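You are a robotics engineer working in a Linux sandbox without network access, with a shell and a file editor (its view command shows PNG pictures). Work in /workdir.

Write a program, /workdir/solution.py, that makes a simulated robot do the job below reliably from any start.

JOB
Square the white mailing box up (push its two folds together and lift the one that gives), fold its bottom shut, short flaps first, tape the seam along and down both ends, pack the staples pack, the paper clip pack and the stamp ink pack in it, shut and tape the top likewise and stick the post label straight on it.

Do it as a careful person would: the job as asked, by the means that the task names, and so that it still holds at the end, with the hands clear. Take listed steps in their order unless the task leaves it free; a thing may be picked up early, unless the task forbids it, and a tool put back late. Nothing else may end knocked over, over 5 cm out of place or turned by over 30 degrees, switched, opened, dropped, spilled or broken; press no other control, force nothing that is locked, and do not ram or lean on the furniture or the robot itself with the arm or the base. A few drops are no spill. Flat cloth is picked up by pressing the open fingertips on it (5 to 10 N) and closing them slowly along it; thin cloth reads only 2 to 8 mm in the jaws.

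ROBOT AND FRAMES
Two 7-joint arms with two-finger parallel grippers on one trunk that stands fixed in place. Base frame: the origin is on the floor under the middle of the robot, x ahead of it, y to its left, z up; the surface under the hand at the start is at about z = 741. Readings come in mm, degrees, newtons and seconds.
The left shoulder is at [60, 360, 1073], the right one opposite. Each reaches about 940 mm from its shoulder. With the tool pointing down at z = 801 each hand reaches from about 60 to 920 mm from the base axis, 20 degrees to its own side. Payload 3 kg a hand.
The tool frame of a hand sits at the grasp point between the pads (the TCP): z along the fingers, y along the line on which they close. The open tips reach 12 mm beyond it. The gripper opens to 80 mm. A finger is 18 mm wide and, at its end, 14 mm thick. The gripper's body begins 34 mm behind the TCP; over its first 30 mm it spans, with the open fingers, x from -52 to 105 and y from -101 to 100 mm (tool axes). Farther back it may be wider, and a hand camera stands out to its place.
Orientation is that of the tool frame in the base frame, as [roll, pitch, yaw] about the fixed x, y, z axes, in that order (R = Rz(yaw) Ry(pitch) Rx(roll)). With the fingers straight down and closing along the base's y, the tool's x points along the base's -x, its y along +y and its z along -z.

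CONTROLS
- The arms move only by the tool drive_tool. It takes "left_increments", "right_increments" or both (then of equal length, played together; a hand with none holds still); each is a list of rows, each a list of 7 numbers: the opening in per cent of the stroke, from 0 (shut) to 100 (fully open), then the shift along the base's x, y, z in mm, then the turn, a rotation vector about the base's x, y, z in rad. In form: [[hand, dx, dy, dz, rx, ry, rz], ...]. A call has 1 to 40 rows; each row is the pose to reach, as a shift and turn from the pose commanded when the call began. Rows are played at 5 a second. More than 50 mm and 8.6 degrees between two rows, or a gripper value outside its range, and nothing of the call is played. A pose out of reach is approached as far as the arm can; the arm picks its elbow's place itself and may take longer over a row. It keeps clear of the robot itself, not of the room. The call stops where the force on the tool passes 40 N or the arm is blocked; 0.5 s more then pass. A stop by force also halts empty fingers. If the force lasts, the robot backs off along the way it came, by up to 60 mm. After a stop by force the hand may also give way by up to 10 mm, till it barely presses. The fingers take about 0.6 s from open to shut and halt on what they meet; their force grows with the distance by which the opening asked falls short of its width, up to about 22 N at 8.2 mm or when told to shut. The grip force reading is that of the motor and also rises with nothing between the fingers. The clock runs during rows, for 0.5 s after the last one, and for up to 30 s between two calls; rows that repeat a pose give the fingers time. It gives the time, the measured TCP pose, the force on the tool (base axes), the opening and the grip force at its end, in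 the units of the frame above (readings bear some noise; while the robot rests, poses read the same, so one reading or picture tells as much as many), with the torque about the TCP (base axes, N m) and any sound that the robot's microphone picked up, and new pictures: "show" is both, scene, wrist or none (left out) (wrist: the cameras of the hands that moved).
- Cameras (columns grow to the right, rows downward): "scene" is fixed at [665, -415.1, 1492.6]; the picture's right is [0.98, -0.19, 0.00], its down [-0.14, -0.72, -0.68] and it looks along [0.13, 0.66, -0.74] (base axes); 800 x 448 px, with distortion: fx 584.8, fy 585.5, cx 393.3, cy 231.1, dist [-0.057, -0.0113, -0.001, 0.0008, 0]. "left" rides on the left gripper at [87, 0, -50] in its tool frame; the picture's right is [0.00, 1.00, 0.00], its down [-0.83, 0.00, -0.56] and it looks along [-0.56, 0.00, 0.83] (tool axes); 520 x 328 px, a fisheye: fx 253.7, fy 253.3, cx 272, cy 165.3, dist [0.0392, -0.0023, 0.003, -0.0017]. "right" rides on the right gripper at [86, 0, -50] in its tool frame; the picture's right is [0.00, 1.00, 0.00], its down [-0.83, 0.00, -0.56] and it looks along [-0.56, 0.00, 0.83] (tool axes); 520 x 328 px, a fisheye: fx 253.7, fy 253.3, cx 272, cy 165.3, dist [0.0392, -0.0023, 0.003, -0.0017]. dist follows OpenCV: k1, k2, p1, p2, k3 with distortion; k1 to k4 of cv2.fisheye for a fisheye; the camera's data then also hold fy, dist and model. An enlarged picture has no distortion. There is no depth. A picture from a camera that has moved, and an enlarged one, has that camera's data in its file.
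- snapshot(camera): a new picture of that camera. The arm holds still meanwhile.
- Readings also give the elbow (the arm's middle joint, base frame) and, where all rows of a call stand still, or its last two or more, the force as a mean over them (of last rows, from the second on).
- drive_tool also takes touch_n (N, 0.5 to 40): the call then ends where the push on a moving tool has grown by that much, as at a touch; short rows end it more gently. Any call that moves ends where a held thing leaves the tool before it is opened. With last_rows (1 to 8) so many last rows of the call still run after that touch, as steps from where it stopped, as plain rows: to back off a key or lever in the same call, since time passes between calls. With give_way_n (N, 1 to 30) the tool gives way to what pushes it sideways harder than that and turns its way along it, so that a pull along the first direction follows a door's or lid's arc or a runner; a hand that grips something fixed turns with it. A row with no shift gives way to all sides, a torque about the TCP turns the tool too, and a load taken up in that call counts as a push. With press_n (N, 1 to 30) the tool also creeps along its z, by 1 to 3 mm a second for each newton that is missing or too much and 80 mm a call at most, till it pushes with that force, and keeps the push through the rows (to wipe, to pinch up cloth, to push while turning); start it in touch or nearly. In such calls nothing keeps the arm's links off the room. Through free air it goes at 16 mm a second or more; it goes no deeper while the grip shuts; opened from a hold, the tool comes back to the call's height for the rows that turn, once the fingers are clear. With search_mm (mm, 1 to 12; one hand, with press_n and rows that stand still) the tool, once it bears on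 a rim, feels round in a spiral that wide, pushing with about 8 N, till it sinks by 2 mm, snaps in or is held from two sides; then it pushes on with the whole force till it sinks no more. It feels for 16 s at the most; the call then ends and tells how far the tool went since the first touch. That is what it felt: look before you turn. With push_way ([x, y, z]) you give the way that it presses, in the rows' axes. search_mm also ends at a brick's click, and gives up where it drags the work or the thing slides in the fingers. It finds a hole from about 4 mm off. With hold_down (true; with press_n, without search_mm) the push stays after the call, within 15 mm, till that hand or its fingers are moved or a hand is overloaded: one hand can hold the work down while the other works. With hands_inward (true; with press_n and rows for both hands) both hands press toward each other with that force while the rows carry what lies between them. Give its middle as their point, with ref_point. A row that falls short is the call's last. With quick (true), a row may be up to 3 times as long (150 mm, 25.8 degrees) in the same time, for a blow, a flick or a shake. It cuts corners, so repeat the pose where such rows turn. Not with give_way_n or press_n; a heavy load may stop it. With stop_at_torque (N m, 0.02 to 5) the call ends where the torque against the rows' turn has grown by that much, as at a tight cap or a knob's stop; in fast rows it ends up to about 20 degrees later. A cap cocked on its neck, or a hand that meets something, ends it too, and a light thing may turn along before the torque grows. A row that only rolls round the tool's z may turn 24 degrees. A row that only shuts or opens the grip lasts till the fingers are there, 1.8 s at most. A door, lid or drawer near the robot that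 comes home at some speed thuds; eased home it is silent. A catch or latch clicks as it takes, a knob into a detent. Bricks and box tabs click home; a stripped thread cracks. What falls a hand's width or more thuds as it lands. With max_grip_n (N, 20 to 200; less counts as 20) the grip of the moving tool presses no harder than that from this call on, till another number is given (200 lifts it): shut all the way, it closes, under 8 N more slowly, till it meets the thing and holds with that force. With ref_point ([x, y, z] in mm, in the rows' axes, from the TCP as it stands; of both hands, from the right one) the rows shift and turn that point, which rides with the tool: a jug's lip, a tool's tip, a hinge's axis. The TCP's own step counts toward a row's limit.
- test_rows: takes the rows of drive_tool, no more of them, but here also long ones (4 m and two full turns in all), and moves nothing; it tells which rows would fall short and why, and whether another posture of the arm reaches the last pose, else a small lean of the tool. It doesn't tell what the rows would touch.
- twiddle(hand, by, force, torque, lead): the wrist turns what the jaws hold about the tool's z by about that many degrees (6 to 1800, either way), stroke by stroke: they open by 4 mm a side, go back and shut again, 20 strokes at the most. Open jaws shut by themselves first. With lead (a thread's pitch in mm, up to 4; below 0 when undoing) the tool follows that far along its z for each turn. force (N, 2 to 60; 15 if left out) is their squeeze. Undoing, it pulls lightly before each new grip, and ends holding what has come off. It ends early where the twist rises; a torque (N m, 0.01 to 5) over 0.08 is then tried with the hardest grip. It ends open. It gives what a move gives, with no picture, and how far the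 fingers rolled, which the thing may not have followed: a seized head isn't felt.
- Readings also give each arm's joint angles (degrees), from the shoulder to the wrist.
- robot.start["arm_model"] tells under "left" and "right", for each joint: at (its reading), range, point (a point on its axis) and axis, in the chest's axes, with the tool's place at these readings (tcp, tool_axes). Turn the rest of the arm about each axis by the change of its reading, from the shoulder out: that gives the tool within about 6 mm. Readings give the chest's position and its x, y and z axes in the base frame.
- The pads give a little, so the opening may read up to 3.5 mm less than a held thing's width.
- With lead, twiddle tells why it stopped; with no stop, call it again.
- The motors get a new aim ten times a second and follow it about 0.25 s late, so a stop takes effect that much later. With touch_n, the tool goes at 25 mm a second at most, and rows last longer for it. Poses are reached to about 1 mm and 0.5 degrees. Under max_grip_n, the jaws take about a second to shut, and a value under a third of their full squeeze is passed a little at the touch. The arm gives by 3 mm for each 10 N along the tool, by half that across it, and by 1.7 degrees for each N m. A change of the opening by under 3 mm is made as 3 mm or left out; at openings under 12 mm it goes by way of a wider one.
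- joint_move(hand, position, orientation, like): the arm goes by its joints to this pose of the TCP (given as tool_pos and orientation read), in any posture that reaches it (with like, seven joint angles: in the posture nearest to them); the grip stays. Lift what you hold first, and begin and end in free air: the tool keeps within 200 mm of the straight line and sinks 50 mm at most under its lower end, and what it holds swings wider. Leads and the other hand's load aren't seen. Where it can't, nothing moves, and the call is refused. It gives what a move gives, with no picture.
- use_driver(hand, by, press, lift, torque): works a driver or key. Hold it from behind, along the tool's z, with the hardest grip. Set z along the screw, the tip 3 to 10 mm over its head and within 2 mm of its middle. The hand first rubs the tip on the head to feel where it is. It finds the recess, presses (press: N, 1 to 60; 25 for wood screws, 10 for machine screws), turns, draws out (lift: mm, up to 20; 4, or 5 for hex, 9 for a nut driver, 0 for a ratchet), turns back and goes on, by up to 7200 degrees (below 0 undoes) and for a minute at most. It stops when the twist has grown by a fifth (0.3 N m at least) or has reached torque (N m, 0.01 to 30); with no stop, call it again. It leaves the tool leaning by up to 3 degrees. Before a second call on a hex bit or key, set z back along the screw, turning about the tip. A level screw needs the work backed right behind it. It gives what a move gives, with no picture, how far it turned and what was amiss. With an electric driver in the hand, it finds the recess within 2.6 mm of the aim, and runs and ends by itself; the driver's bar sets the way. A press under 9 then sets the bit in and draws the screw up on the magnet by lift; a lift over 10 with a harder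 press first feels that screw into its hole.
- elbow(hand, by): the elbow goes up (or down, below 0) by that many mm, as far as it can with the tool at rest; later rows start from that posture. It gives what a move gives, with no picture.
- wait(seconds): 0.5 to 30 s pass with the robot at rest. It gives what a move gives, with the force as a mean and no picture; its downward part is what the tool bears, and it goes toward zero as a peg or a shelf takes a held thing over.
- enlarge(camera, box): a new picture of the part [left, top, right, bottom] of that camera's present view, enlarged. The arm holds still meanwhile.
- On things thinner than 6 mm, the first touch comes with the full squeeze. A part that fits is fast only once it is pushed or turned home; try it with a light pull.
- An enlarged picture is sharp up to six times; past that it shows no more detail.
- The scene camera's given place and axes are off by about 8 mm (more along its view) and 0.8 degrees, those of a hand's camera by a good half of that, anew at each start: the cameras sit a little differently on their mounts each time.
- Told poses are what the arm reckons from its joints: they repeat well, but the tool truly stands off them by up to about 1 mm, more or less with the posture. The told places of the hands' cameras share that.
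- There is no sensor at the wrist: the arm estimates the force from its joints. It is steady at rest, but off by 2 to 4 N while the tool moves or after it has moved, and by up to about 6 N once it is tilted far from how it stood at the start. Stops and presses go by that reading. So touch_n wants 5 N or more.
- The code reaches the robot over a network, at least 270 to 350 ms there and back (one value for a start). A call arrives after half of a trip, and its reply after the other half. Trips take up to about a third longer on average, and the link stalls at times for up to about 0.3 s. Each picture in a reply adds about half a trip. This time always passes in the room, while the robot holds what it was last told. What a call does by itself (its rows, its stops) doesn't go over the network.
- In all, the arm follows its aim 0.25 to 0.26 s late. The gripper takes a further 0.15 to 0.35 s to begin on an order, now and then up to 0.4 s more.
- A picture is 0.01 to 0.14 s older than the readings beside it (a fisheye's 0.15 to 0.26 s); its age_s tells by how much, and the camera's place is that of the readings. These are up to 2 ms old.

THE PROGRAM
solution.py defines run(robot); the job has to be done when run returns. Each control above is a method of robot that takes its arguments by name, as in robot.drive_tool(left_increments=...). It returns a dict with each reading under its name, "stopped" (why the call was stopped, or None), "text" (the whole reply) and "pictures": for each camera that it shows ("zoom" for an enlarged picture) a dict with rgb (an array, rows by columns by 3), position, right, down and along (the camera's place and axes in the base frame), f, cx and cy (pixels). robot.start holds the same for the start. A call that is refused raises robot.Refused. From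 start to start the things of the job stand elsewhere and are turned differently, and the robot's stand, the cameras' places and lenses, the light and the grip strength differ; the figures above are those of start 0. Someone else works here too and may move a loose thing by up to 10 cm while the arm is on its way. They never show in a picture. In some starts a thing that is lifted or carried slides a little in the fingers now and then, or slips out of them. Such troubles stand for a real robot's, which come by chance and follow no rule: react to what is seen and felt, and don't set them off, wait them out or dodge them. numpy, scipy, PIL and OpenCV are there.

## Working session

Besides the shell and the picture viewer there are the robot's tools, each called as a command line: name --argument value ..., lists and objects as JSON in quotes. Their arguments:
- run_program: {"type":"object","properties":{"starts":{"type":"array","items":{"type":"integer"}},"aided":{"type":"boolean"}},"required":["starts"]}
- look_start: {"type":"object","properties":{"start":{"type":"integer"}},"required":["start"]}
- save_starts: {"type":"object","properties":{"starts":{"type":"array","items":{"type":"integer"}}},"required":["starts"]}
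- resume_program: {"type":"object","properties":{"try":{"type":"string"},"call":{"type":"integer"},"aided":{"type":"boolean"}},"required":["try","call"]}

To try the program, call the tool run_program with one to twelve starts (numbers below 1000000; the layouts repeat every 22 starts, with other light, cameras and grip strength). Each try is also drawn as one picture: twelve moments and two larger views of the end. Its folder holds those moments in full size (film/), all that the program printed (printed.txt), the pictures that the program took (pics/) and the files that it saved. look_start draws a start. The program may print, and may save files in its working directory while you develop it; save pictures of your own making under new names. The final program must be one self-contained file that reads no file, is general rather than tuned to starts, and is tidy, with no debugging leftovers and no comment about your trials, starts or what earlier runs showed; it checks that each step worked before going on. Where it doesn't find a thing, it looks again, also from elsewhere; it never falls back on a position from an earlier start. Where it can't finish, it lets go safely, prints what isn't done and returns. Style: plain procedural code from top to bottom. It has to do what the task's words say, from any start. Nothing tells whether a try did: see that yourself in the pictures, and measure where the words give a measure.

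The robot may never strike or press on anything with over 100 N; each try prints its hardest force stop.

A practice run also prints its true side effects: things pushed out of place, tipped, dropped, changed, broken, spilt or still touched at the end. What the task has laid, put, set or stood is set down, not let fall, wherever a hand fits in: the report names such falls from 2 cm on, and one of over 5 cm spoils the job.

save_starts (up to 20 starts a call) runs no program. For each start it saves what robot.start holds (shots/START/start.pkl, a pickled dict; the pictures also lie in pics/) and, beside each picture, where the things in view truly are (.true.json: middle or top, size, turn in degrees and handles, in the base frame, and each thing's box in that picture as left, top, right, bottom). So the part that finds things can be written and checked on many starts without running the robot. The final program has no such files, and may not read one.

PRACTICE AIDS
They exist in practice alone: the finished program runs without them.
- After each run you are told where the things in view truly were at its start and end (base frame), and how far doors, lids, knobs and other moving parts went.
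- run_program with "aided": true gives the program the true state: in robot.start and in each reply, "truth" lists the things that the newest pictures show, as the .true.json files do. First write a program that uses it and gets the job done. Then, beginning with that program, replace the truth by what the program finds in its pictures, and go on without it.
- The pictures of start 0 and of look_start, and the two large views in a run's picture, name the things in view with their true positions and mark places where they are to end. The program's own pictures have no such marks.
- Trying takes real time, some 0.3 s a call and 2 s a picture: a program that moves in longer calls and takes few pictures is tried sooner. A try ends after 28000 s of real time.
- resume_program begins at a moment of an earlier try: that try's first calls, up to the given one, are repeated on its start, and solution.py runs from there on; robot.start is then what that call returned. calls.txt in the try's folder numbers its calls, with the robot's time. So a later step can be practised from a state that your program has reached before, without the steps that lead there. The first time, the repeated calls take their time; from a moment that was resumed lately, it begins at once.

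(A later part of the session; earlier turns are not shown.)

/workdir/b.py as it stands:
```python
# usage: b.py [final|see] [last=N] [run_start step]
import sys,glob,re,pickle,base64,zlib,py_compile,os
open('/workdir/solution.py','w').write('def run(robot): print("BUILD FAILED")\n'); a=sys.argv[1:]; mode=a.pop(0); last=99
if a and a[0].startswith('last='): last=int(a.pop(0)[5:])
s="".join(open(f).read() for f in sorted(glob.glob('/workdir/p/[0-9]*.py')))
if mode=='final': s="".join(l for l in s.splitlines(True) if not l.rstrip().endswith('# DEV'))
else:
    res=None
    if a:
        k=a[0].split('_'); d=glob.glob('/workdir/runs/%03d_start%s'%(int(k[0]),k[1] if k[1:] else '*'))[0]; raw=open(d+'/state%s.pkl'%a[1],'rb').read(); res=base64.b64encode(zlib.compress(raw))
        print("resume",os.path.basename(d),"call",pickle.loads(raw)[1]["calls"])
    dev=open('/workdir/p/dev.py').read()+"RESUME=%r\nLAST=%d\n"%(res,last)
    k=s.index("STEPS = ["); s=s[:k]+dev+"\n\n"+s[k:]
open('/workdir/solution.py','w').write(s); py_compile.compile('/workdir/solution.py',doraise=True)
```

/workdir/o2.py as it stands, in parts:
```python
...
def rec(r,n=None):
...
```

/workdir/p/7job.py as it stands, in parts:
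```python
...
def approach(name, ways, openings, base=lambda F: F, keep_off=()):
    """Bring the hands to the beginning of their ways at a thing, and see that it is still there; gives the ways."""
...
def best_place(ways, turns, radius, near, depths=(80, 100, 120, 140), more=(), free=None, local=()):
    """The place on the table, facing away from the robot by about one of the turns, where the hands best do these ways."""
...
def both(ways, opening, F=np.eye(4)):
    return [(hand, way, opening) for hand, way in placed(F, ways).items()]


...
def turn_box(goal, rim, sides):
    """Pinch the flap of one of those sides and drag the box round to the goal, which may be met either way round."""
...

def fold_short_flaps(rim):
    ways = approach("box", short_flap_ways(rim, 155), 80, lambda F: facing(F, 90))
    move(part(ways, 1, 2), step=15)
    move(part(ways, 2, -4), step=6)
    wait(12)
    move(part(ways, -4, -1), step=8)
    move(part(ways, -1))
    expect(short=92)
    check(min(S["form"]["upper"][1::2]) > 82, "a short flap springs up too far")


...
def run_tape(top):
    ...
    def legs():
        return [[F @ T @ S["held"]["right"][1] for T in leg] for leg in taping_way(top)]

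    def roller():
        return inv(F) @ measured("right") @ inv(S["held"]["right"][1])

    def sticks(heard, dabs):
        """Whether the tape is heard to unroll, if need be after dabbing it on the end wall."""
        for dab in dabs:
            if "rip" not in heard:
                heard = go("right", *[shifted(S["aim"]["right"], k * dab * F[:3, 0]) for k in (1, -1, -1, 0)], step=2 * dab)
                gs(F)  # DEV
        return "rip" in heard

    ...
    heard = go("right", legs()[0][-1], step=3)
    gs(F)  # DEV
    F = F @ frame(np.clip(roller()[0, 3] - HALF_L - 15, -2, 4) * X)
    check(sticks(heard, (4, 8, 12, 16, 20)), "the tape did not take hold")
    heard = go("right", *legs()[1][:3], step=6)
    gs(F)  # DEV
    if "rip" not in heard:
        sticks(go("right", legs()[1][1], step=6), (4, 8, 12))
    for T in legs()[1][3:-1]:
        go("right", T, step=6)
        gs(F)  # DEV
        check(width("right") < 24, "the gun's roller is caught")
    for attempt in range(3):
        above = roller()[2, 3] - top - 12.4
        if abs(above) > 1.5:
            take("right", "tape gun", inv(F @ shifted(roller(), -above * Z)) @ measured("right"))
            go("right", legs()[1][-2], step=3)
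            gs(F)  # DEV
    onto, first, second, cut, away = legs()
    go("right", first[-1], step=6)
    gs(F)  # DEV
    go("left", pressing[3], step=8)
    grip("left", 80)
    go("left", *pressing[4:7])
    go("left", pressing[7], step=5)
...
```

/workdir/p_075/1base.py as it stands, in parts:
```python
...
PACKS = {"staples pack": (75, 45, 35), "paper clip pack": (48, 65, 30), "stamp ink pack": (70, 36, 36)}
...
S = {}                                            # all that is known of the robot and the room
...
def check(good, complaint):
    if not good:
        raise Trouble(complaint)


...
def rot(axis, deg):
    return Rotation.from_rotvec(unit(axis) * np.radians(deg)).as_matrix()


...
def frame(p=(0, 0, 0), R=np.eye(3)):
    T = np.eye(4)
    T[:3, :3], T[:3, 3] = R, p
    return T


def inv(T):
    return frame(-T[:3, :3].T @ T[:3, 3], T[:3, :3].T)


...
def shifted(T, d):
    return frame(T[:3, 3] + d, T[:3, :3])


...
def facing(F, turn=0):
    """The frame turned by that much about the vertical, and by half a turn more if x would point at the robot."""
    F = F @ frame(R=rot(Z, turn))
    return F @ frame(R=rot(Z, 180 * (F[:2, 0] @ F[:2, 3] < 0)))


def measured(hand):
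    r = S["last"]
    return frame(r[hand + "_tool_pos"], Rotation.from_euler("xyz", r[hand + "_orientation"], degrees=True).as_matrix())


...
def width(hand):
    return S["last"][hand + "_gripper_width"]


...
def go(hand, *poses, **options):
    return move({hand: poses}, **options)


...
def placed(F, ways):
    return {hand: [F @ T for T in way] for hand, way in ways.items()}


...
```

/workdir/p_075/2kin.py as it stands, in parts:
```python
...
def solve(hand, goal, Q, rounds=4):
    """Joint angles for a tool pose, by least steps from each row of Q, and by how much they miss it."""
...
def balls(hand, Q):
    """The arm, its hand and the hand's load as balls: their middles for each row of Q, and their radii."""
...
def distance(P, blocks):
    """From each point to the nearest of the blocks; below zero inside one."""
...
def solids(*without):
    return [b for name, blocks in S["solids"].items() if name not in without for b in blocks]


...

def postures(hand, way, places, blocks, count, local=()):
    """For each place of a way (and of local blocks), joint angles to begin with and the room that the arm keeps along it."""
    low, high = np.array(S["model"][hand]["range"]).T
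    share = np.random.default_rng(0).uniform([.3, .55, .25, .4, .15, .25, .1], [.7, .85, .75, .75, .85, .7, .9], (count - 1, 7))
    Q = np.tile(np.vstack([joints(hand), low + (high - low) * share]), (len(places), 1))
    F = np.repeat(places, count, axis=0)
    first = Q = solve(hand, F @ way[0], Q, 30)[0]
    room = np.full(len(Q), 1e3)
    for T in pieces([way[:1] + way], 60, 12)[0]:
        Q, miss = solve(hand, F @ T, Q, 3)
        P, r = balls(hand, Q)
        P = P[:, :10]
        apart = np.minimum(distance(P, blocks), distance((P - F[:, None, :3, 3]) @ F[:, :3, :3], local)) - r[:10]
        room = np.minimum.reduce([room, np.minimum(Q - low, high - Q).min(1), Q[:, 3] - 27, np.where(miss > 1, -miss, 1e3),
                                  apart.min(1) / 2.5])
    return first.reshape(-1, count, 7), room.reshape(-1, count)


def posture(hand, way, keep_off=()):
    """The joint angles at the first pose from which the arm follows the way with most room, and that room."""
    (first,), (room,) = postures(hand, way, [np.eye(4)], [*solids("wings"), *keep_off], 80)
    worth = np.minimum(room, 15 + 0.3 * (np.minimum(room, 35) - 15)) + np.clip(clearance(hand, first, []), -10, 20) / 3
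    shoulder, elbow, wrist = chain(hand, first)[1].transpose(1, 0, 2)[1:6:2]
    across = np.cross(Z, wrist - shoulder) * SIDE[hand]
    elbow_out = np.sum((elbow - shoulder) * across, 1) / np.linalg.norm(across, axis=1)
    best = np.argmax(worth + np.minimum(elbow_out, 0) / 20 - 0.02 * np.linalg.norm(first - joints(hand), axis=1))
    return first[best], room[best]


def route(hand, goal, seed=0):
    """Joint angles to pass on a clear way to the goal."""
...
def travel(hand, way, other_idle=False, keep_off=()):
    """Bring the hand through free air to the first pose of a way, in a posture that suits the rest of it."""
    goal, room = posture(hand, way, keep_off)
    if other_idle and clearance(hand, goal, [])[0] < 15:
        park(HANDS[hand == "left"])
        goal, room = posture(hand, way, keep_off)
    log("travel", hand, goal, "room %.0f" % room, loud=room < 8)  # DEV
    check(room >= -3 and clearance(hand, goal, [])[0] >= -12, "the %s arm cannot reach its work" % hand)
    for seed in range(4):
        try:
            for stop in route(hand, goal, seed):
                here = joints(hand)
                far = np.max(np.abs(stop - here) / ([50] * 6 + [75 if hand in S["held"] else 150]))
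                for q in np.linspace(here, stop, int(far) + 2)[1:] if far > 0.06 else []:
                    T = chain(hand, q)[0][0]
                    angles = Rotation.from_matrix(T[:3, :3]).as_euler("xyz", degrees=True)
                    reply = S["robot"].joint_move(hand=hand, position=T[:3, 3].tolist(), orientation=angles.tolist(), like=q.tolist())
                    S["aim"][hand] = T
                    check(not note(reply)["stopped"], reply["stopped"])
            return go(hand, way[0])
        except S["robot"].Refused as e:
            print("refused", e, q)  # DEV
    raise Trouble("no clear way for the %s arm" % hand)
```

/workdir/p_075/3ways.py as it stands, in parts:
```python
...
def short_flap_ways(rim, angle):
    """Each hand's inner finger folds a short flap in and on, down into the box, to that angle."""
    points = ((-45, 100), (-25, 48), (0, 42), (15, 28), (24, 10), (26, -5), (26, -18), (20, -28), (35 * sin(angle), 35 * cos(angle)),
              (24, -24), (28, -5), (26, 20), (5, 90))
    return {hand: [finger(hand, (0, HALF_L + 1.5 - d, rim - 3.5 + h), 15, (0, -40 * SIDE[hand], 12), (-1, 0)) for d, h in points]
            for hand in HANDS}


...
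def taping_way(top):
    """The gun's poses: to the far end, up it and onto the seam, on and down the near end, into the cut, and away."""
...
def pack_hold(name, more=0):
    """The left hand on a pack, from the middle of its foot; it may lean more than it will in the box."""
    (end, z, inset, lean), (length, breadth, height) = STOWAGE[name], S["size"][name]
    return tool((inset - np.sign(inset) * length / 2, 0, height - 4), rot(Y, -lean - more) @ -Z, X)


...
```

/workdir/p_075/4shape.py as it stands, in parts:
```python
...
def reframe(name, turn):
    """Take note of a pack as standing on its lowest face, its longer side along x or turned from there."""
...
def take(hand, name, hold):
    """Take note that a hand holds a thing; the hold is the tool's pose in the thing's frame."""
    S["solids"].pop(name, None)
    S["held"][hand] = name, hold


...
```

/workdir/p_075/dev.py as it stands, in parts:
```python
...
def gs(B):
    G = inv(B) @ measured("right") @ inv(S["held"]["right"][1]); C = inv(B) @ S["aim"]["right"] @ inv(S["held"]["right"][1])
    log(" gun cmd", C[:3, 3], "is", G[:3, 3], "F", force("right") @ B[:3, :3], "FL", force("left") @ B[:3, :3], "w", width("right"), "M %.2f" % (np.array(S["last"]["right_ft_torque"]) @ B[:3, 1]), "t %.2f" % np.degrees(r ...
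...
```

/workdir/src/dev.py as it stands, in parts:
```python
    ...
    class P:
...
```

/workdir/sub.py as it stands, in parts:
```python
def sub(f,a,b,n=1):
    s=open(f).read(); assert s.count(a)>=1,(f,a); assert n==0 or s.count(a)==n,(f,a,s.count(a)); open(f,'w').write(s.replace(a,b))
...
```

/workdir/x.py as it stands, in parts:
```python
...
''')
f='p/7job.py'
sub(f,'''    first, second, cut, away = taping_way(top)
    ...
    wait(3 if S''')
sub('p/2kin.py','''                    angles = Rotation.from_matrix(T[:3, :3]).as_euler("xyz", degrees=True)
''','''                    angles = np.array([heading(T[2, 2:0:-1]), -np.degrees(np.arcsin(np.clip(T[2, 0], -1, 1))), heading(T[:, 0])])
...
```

```bash
cd /workdir && python3 - <<'E'
from sub import *
f='p/7job.py'
sub(f,'''    def sticks(heard, dabs):''','''    def has_sunk(mm):
        """Take note that the roller hangs that much lower than reckoned: the gun may slide in the jaws."""
        take("right", "tape gun", inv(F @ shifted(roller(), -mm * Z)) @ measured("right"))

    def sticks(heard, dabs):''')
sub(f,'''    for T in legs()[1][3:-1]:
        go("right", T, step=6)
        gs(F)  # DEV
        check(width("right") < 24, "the gun's roller is caught")
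    for attempt in range(3):
        above = roller()[2, 3] - top - 12.4
        if abs(above) > 1.5:
            take("right", "tape gun", inv(F @ shifted(roller(), -above * Z)) @ measured("right"))
''','''    for i in range(3, 7):
        for attempt in range(5):
            go("right", *legs()[1][i - bool(attempt):i + 1], step=6)
            gs(F)  # DEV
            if roller()[0, 3] < taping_way(top)[1][i][0, 3] + 2.5:
                break
            has_sunk(5)
        check(width("right") < 24, "the gun's roller is caught")
    for attempt in range(4):
        above = roller()[2, 3] - top - 12.4
        if abs(above) > 1.5:
            has_sunk(above)
''')
sub(f,'''def fold_short_flaps(rim):
    ways = approach("box", short_flap_ways(rim, 155), 80, lambda F: facing(F, 90))
''','''def fold_short_flaps(rim):
    ways = short_flap_ways(rim, 155)
    if min(posture(hand, way)[1] for hand, way in placed(facing(S["at"]["box"], 90), ways).items()) < 0:
        turn_box(best_place(both(ways, 80), (-30, -20, -10, 0), 135, S["at"]["box"]) @ frame(R=rot(Z, 90)), rim, (1, 3))
    ways = approach("box", ways, 80, lambda F: facing(F, 90))
''')
f='p/2kin.py'
sub(f,'''def postures(hand, way, places, blocks, count, local=()):
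    """For each place of a way (and of local blocks), joint angles to begin with and the room that the arm keeps along it."""''','''def postures(hand, way, places, blocks, count, local=(), soft=()):
    """For each place of a way, joint angles to begin with and the room that the arm keeps along it.

    Local blocks go with the place; soft ones are shunned where that can be done."""''')
sub(f,'''                                  apart.min(1) / 2.5])''','''                                  apart.min(1) / 2.5, 5 + (distance(P, soft) - r[:10]).min(1) / 4])''')
sub(f,'''[*solids("wings"), *keep_off], 80)''','''[*solids("wings"), *keep_off], 80, soft=S["solids"].get("wings", ()))''')
sub(f,'''        try:
            for stop in route(hand, goal, seed):''','''        with suppress(S["robot"].Refused):
            for stop in route(hand, goal, seed):''')
sub(f,'''        except S["robot"].Refused as e:
            print("refused", e, q)  # DEV
''','''        print("refused", q)  # DEV
''')
E
python3 b.py see && cat rp.py && cat dry.py | head -60
```

```text
# replay plan_slide from a run's state1
exec(open('/workdir/o2.py').read())
def log(*a,**k): print(*a)
def state(r,n):
    d='/workdir/runs/%03d_start%s/'%tuple(map(int,r.split('_')))
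    s,Dd=pickle.load(open(d+'state%d.pkl'%n,'rb')); rec(r,Dd['n']); S.update(s); return Dd
if __name__=="__main__":
    state(sys.argv[1],1)
    start=S["at"]["box"]; aside,goal=plan_slide(start)
    work = both(squaring_ways(27), 40) + both(opening_ways(), 50) + both(rolling_ways(113, 95, 125.5, -45), 60)
    for F in (goal, goal@frame(R=rot(Z,10)), goal@frame(-30*Y,rot(Z,10))):
      print([[round(postures(h, w[::2]+w[-1:], [F], solids("box","wings"), n)[1].max()) for n in (14,80,300)] for h,w,o in work], [round(hand_clearance(w,o,[F],solids("box","wings","table"))[0]) for h,w,o in work])
import os; os.environ['OMP_NUM_THREADS']='1'; os.environ['OPENBLAS_NUM_THREADS']='1'
import warnings; warnings.simplefilter("ignore")
import sys,io,contextlib,json,glob
exec(compile(open('/workdir/solution.py').read(),'/workdir/solution.py','exec'))
_o=open('/workdir/off.py').read(); exec(_o[_o.index('def truths'):_o.index("exec(open('/workdir/src/kin")])
from multiprocessing import Pool
class Fake:
    class Refused(Exception): pass
    def __init__(s,i):
        s.start=start(i); T=truths(i); s.worst={}; s.i=i; s.tilt=0
        for k in ("red tape gun","post label","order board"):
            if k not in T:
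                t=dict(truths(9)[k]); M=TB[i]@inv(TB[9]); T[k]=dict(t,centre=at(M,t["centre"]),yaw=t["yaw"]+heading(M[:3,0]))
                if k=="order board": T[k]["centre"]=np.mean([T[n]["centre"] for n in PACKS],0)
                T[k]["foot_top_z"]=[999,999]
        s.start["truth"]=list(T.values()); s.r={k:v for k,v in s.start.items() if k not in("truth",)}; s.r["text"]="snap rip"
    def set(s,h,q):
        T=chain(h,q)[0][0]; s.r[h+"_gripper_width"]=S["grip"][h]+4 if S["grip"][h] else 22; s.r.update({h+"_joint angles":q,h+"_tool_pos":T[:3,3],h+"_orientation":Rotation.from_matrix(T[:3,:3]).as_euler("xyz",degrees=True)})
    def joint_move(s,hand,like,**k): 
        s.set(hand,np.array(like)); s.r["stopped"]=None
        if holds(hand,"tape gun"): s.tilt=max(s.tilt,round(np.degrees(np.arccos(measured(hand)[2,0]))))
        return dict(s.r)
    def drive_tool(s,**k):
        s.r["text"]=s.r["heard"]="snap rip"; s.r["stopped"]=None
        hs=[h for h in HANDS if h+"_increments" in k]
        for j in range(len(k[hs[0]+"_increments"])):
            for h in hs:
                row=k[h+"_increments"][j]; A=S["aim"][h]; T=frame(A[:3,3]+row[1:4],Rotation.from_rotvec(row[4:]).as_matrix()@A[:3,:3])
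                if "touch_n" in k and T[2,3]<D["zt"]+11.5: s.r["stopped"]="touch"; return dict(s.r)
                q,m=solve(h,T,s.r[h+"_joint angles"],3); s.set(h,q[0])
                if m[0]>3: s.r["text"]="out of reach"
            if j%3==0:
                (P,r),(P2,r2)=[balls(h,s.r[h+"_joint angles"]) for h in HANDS]
                M=cdist(P[0],P2[0])-r2-r[:,None]; W=[(M.min(),"arms%d,%d"%np.unravel_index(M.argmin(),M.shape))]+[((distance(p[0],b)-rr).min(),n[:7]) for p,rr in((P,r),(P2,r2)) for n,b in S["solids"].items() if n in("room","leaflet") or (n in("tape gun","label feeder","staples pack","stamp ink pack") and D["step"] not in (8,12,13,14,18,19))]
                for d,n in W:
                    if d<(12 if D["step"] in (8,18) else -4.5)*(n[:4]=="arms"):
                        fs=[f for f in traceback.extract_stack() if f.filename.endswith("solution.py") and f.name not in("call","move","go","run","grip")]
                        key="%d %s"%(D["step"],n); v=(round(d),"%d%s"%(fs[0].lineno,"".join("/"+f.name[:6] for f in fs[1:]))); s.worst[key]=min(s.worst.get(key,v),v)
        return dict(s.r)
    def wait(s,**k): return dict(s.r)
    def snapshot(s,**k): return dict(s.r)
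TB=pickle.load(open('/workdir/tables.pkl','rb')); TB[12]=pickle.load(open('/workdir/tables2.pkl','rb'))[12]
def pictures(c): return [0] if D.get("step")==20 else []
def find_table(p,h):
    F=TB[S["robot"].robot.i].copy(); F[2,3]=D["zt"]; put("table",F); put("room",F); return True
def locate(name,*a,**k):
    if name not in S["at"]:
        D["moved"]=0; put(name,true_pose(name) if name!="leaflet" else S["at"]["table"]@frame((LF[S["robot"].robot.i],-600,0)))
    return True
LF=pickle.load(open('/workdir/leaf.pkl','rb'))
def still_there(*a): return True
def calibrate(*a): return True
def coloured(*a): return 1.
def contrast(*a): return 1.
def seen_hold(h,c): return S["held"][h][1]
def dev_fail(): print("Stopped",sys.exc_info()[1])
_grip=grip
def grip(h,mm):
    _grip(h,mm); return mm+4 if mm else 22
def f(i):
```

```bash
cd /workdir && python3 - <<'E'
from rp import *
rec('75_50',64); name="stamp ink pack"
F0=S["at"][name]
for turn in (0,90,180,270):
    out=[]
    for more in (0, 5, 10, 15, 20, -8, -15):
        reframe(name, turn)
        F, size, hold = S["at"][name], S["size"][name], pack_hold(name, more)
        if size[0] <= PACKS[name][0] and size[1] < 68:
            way = [hold @ frame(-70 * Z), hold]
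            q,r=posture("left", [F @ T for T in way]); q2=solve("left",F@hold,q,6)[0]; P,rr=balls("left",q2)
            out.append((more,round(r),round((distance(P[0],S['solids']['wings'])-rr).min())))
    print(turn,out)
E
python3 b.py see last=8 75_60 8
```

```text
0 [(0, 1, 11), (5, 3, -7), (10, 2, -14), (15, 4, -3), (20, 10, 20), (-8, 0, 45), (-15, 7, 75)]
90 []
180 [(0, -66, 40), (5, -133, 37), (10, -162, 42), (15, -172, 34), (20, -190, -2), (-8, -22, 61), (-15, 14, 61)]
270 []
resume 075_start60 call 214
```

resume_program --try "075_start60" --call 214 --aided true

```text
start 60: the program ran to its end; ended at 634 s after 85 calls; force stops 0; side effects: none; picture: runs/076_start60/film.png
truly, at the start (base frame, mm): white mailing box middle [690.0, 193.0, 743.0], turned -92.0 degrees; staples pack middle [685.0, 530.0, 767.0], turned -70.0 degrees; white mailing box inside top [646.0, 195.0, 820.0], turned -92.0 degrees; paper clip pack middle [772.0, 555.0, 764.0], turned -80.0 degrees; stamp ink pack middle [755.0, 451.0, 767.0], turned 14.0 degrees; post label middle [904.0, -104.0, 816.0], turned -93.0 degrees; white mailing box left bottom flap middle [607.0, 232.0, 750.0], turned to 0.0 degrees (shut 90.0, open 0.0); white mailing box right bottom flap middle [598.0, 12.0, 746.0], turned to -0.0 degrees (shut 90.0, open 0.0); order board middle [740.0, 504.0, 745.0], turned -74.0 degrees; white mailing box back bottom flap middle [596.0, 47.0, 752.0], turned to 0.0 degrees (shut 90.0, open 0.0); white mailing box right wall middle [683.0, 8.0, 746.0], turned to 2.0 degrees (shut 90.0, open 0.0); white mailing box back wall middle [685.0, 44.0, 752.0], turned to 178.0 degrees (shut 90.0, open 0.0); white mailing box front bottom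 flap middle [601.0, 197.0, 743.0], turned to 0.0 degrees (shut 90.0, open 0.0); white mailing box left wall middle [692.0, 229.0, 750.0], turned to 2.0 degrees (shut 90.0, open 0.0); white mailing box right top flap middle [768.0, 5.0, 746.0], turned to -0.0 degrees (shut 90.0, open 0.0); white mailing box back top flap middle [773.0, 40.0, 752.0], turned to 0.0 degrees (shut 90.0, open 0.0)
truly, at the end (base frame, mm): white mailing box middle [602.0, 104.0, 868.0], turned -4.0 degrees; staples pack middle [685.0, 530.0, 767.0], turned -70.0 degrees; white mailing box inside top [607.0, 181.0, 912.0], turned -4.0 degrees; paper clip pack middle [772.0, 555.0, 764.0], turned -80.0 degrees; stamp ink pack middle [755.0, 451.0, 767.0], turned 14.0 degrees; post label middle [904.0, -104.0, 816.0], turned -93.0 degrees; white mailing box right bottom flap middle [684.0, 177.0, 913.0], turned to 92.9 degrees (shut 90.0, open 0.0); white mailing box left bottom flap middle [537.0, 184.0, 913.0], turned to 92.7 degrees (shut 90.0, open 0.0); white mailing box back bottom flap middle [616.0, 219.0, 918.0], turned to 90.4 degrees (shut 90.0, open 0.0); white mailing box right wall middle [722.0, 173.0, 868.0], turned to 87.5 degrees (shut 90.0, open 0.0); white mailing box left wall middle [499.0, 188.0, 868.0], turned to 87.5 degrees (shut 90.0, open 0.0); white mailing box back wall middle [618.0, 257.0, 868.0], turned to 92.5 degrees (shut 90.0, open 0.0); white mailing box front bottom flap middle [605.0, 142.0, 918.0], turned to 90.3 degrees (shut 90.0, open 0.0); white mailing box right top flap middle [722.0, 173.0, 783.0], turned to -0.0 degrees (shut 90.0, open 0.0); white mailing box left top flap middle [499.0, 188.0, 783.0], turned to 0.0 degrees (shut 90.0,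 open 0.0); white mailing box back top flap middle [618.0, 256.0, 779.0], turned to 0.7 degrees (shut 90.0, open 0.0)
truly, parts that move: white mailing box left bottom flap turns from 90 (shut) to 0 (open) degrees: 0 at the start, 0 to 152.9 on the way, 92.7 at the end; white mailing box right bottom flap turns from 90 (shut) to 0 (open) degrees: -0 at the start, -0.2 to 153.2 on the way, 92.9 at the end; white mailing box back bottom flap turns from 90 (shut) to 0 (open) degrees: 0 at the start, 0 to 90.4 on the way, 90.4 at the end; white mailing box right wall turns from 90 (shut) to 0 (open) degrees: 2 at the start, 2 to 135 on the way, 87.5 at the end; white mailing box back wall turns from 90 (shut) to 0 (open) degrees: 178 at the start, 45 to 178 on the way, 92.5 at the end; white mailing box front bottom flap turns from 90 (shut) to 0 (open) degrees: 0 at the start, 0 to 90.4 on the way, 90.3 at the end; white mailing box left wall turns from 90 (shut) to 0 (open) degrees: 2 at the start, 2 to 135 on the way, 87.5 at the end; white mailing box right top flap turns from 90 (shut) to 0 (open) degrees: -0 at the start, -0 to -0 on the way, -0 at the end
end: step 8 calls 299 clock 633 real 175
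```

```bash
cd /workdir && cat runs/076_start60/printed.txt; grep "gun cmd\|held\|Trouble:\|tape \[" runs/076_start60/log.txt | sed 's/FL \[[^]]*\]//' | cut -c1-150; python3 b.py see last=15 75_50 15
```

```text
end: step 8 calls 299 clock 633 real 175
232    held tape gun rec 29 0.68 [2.5 0.3 0.7]
242   gun cmd [120.  -0. 136.] is [124.1  -1.5 136.9] F [ 4.1  3.  -5.7]  w 22.2 M -0.61 t 1.07 
243   gun cmd [120.9   0.  136. ] is [122.2  -0.5 136.2] F [ 1.7  2.  -5.6]  w 22.4 M -0.40 t 0.47 
244   gun cmd [120.9   0.  136. ] is [121.8  -0.8 135.4] F [ 1.6  1.7 -6.3]  w 22.5 M -0.38 t 0.47 
245   gun cmd [120.9   0.  136. ] is [122.1  -0.9 136.7] F [ 2.   1.5 -6.7]  w 22.4 M -0.23 t 0.37 heard: rip
246   gun cmd [119.   0. 172.] is [120.   -1.  172.1] F [ 2.5  1.7 -6.2]  w 22.6 M -0.36 t 0.36 
248   gun cmd [117.5   0.  164. ] is [118.   -0.2 163.7] F [ 1.9  1.7 -6.1]  w 22.8 M -0.25 t 0.34 
249   gun cmd [117.5   0.  164. ] is [117.9  -0.8 163.9] F [ 1.4  1.8 -7. ]  w 22.8 M -0.27 t 0.33 heard: rip
250   gun cmd [120.   0. 183.] is [121.5  -0.7 183.1] F [ 1.7  1.6 -6.2]  w 22.4 M -0.26 t 0.52 
251   gun cmd [117.5   0.  189. ] is [118.6  -0.7 189.2] F [ 2.8  1.8 -5.3]  w 22.3 M -0.20 t 0.41 
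252   gun cmd [106.    0.  190.5] is [109.9  -1.1 191.1] F [ 4.5  1.9 -5.2]  w 23.1 M -0.62 t 0.94 heard: rip
253   gun cmd [106.   -0.  190.5] is [103.6   0.5 192.4] F [ 0.8  1.9 -2.8]  w 22.0 M 0.08 t -0.38 
254   gun cmd [ 93.   0. 185.] is [ 92.1   0.5 192. ] F [ 3.1  2.1 10. ]  w 22.0 M 0.29 t -0.22 
255   gun cmd [ 93.  -0. 185.] is [ 91.6   0.3 190.4] F [2.4 2.4 6.7]  w 22.0 M 0.25 t -0.22 
256   gun cmd [ 45.  -0. 185.] is [ 43.2   0.  190.1] F [1.3 2.2 8.4]  w 22.1 M 0.42 t -0.31 heard: rip
261   gun cmd [-40.  -0. 185.] is [-40.2  -0.2 189.8] F [2.1 1.2 8.8]  w 22.0 M 0.13 t 0.04 heard: rip, rip, rip
262   gun cmd [-103.     0.   185.5] is [-103.3    0.4  190. ] F [1.6 1.7 7.6]  w 22.0 M -0.17 t 0.26 heard: rip, rip
263   gun cmd [-113.    0.  186.] is [-117.    -0.2  184.9] F [-0.8  1.4 -4.4]  w 22.1 M 0.40 t -0.91 
264   gun cmd [-116.9   -0.   187.2] is [-117.8   -0.6  186.4] F [ 0.5  1.5 -7. ]  w 22.1 M 0.25 t -0.11 
265   gun cmd [-122.2    0.   187.2] is [-122.5   -0.5  186.4] F [ 0.2  2.  -7.6]  w 22.1 M 0.21 t -0.10 
266   gun cmd [-126.9   -0.   183.6] is [-127.7   -0.3  183.2] F [ 0.3  1.2 -6.1]  w 22.1 M 0.24 t -0.20 
267   gun cmd [-129.   -0.  178.] is [-129.9   -0.7  177.5] F [-0.2  1.8 -4.7]  w 22.1 M 0.26 t -0.20 
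268   gun cmd [-128.    0.  166.] is [-129.3   -0.2  165.3] F [ 0.1  2.3 -5.4]  w 22.1 M 0.29 t -0.30 
269   gun cmd [-122.    0.  163.] is [-123.4    0.2  161.8] F [-2.1  2.1 -4.9]  w 22.1 M 0.26 t -0.20 
270   gun cmd [-121.   -0.  137.] is [-123.     0.3  135.5] F [-2.6  2.3 -5. ]  w 22.2 M 0.42 t -0.31 heard: rip
271   gun cmd [-118.    0.  137.] is [-120.4    0.7  135.3] F [-4.7  2.6 -4.1]  w 22.7 M 0.49 t -0.50 
272   gun cmd [-120.   -0.  137.] is [-120.9    0.   137.1] F [ 0.2  0.6 -4.5]  w 22.9 M 0.40 t -0.00 
273   gun cmd [-119.    0.  137.] is [-118.9   -1.   137.1] F [-1.4  2.  -5.9]  w 22.9 M 0.28 t -0.00 
274   gun cmd [-119.   -0.  137.] is [-118.7   -0.9  136.9] F [-0.   2.1 -5.4]  w 22.9 M 0.09 t 0.20 
275   gun cmd [-119.   -0.  137.] is [-120.    -0.5  136.8] F [ 0.4  2.8 -6.3]  w 22.9 M 0.14 t -0.01 heard: snap
299  tape [1. 1. 1.]
resume 075_start50 call 557
```

resume_program --try "075_start50" --call 557 --aided true

```text
start 50: the program ran to its end; ended at 1297 s after 38 calls; force stops 0; side effects: none; picture: runs/077_start50/film.png
truly, at the start (base frame, mm): staples pack middle [782.0, 246.0, 758.0], turned -89.0 degrees; white mailing box inside top [679.0, -63.0, 812.0], turned -112.0 degrees; paper clip pack middle [872.0, 242.0, 756.0], turned -99.0 degrees; stamp ink pack middle [822.0, 149.0, 759.0], turned -5.0 degrees; post label middle [811.0, -361.0, 808.0], turned -94.0 degrees; white mailing box right bottom flap middle [572.0, -218.0, 737.0], turned to -0.0 degrees (shut 90.0, open 0.0); white mailing box back bottom flap middle [582.0, -184.0, 743.0], turned to 0.0 degrees (shut 90.0, open 0.0); white mailing box right wall middle [650.0, -251.0, 737.0], turned to 2.0 degrees (shut 90.0, open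 0.0); white mailing box back wall middle [664.0, -218.0, 743.0], turned to 178.0 degrees (shut 90.0, open 0.0); red tape gun middle [589.0, -454.0, 762.0], turned -92.0 degrees; white mailing box right top flap middle [729.0, -283.0, 737.0], turned to -0.0 degrees (shut 90.0, open 0.0); white mailing box back top flap middle [746.0, -252.0, 743.0], turned to 0.0 degrees (shut 90.0, open 0.0); white mailing box front bottom flap middle [639.0, -46.0, 735.0], turned to 0.0 degrees (shut 90.0, open 0.0); white mailing box left bottom flap middle [656.0, -15.0, 742.0], turned to 0.0 degrees (shut 90.0, open 0.0); white mailing box left wall middle [734.0, -47.0, 742.0], turned to 2.0 degrees (shut 90.0, open 0.0); order board middle [825.0, 204.0, 737.0], turned -93.0 degrees
truly, at the end (base frame, mm): white mailing box middle [692.0, -69.0, 785.0], turned -126.0 degrees; paper clip pack middle [663.0, -52.0, 751.0], turned -126.0 degrees; stamp ink pack middle [611.0, -16.0, 789.0], turned -35.0 degrees; post label middle [811.0, -361.0, 808.0], turned -94.0 degrees; white mailing box back top flap middle [536.0, 36.0, 853.0], turned to -62.4 degrees (shut 90.0, open 0.0); white mailing box right top flap middle [583.0, -85.0, 829.0], turned to 94.2 degrees (shut 90.0, open 0.0); white mailing box left top flap middle [672.0, 33.0, 830.0], turned to 93.0 degrees (shut 90.0, open 0.0); white mailing box right wall middle [562.0, -117.0, 785.0], turned to 87.5 degrees (shut 90.0, open 0.0); white mailing box front top flap middle [719.0, -88.0, 853.0], turned to -63.5 degrees (shut 90.0, open 0.0); white mailing box back wall middle [563.0, 16.0, 785.0], turned to 92.5 degrees (shut 90.0, open 0.0); white mailing box left wall middle [692.0, 65.0, 785.0], turned to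 87.5 degrees (shut 90.0, open 0.0); white mailing box right bottom flap middle [583.0, -85.0, 739.0], turned to 90.3 degrees (shut 90.0, open 0.0); white mailing box left bottom flap middle [672.0, 33.0, 738.0], turned to 89.8 degrees (shut 90.0, open 0.0); order board middle [825.0, 204.0, 737.0], turned -93.0 degrees; red tape gun middle [591.0, -451.0, 762.0], turned -86.0 degrees
truly, parts that move: white mailing box right bottom flap turns from 90 (shut) to 0 (open) degrees: -0 at the start, -0.1 to 153.9 on the way, 90.3 at the end; white mailing box back bottom flap turns from 90 (shut) to 0 (open) degrees: 0 at the start, 0 to 90.4 on the way, 90.1 at the end; white mailing box right wall turns from 90 (shut) to 0 (open) degrees: 2 at the start, 2 to 135 on the way, 87.5 at the end; white mailing box back wall turns from 90 (shut) to 0 (open) degrees: 178 at the start, 45 to 178 on the way, 92.5 at the end; white mailing box right top flap turns from 90 (shut) to 0 (open) degrees: -0 at the start, -0 to 155 on the way, 94.2 at the end; white mailing box back top flap turns from 90 (shut) to 0 (open) degrees: 0 at the start, -106.1 to 1.1 on the way, -62.4 at the end; white mailing box front bottom flap turns from 90 (shut) to 0 (open) degrees: 0 at the start, 0 to 90.4 on the way, 90.2 at the end; white mailing box left bottom flap turns from 90 (shut) to 0 (open) degrees: 0 at the start, 0 to 152 on the way, 89.8 at the end
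end: step 15 calls 595 clock 1296 real 71
```

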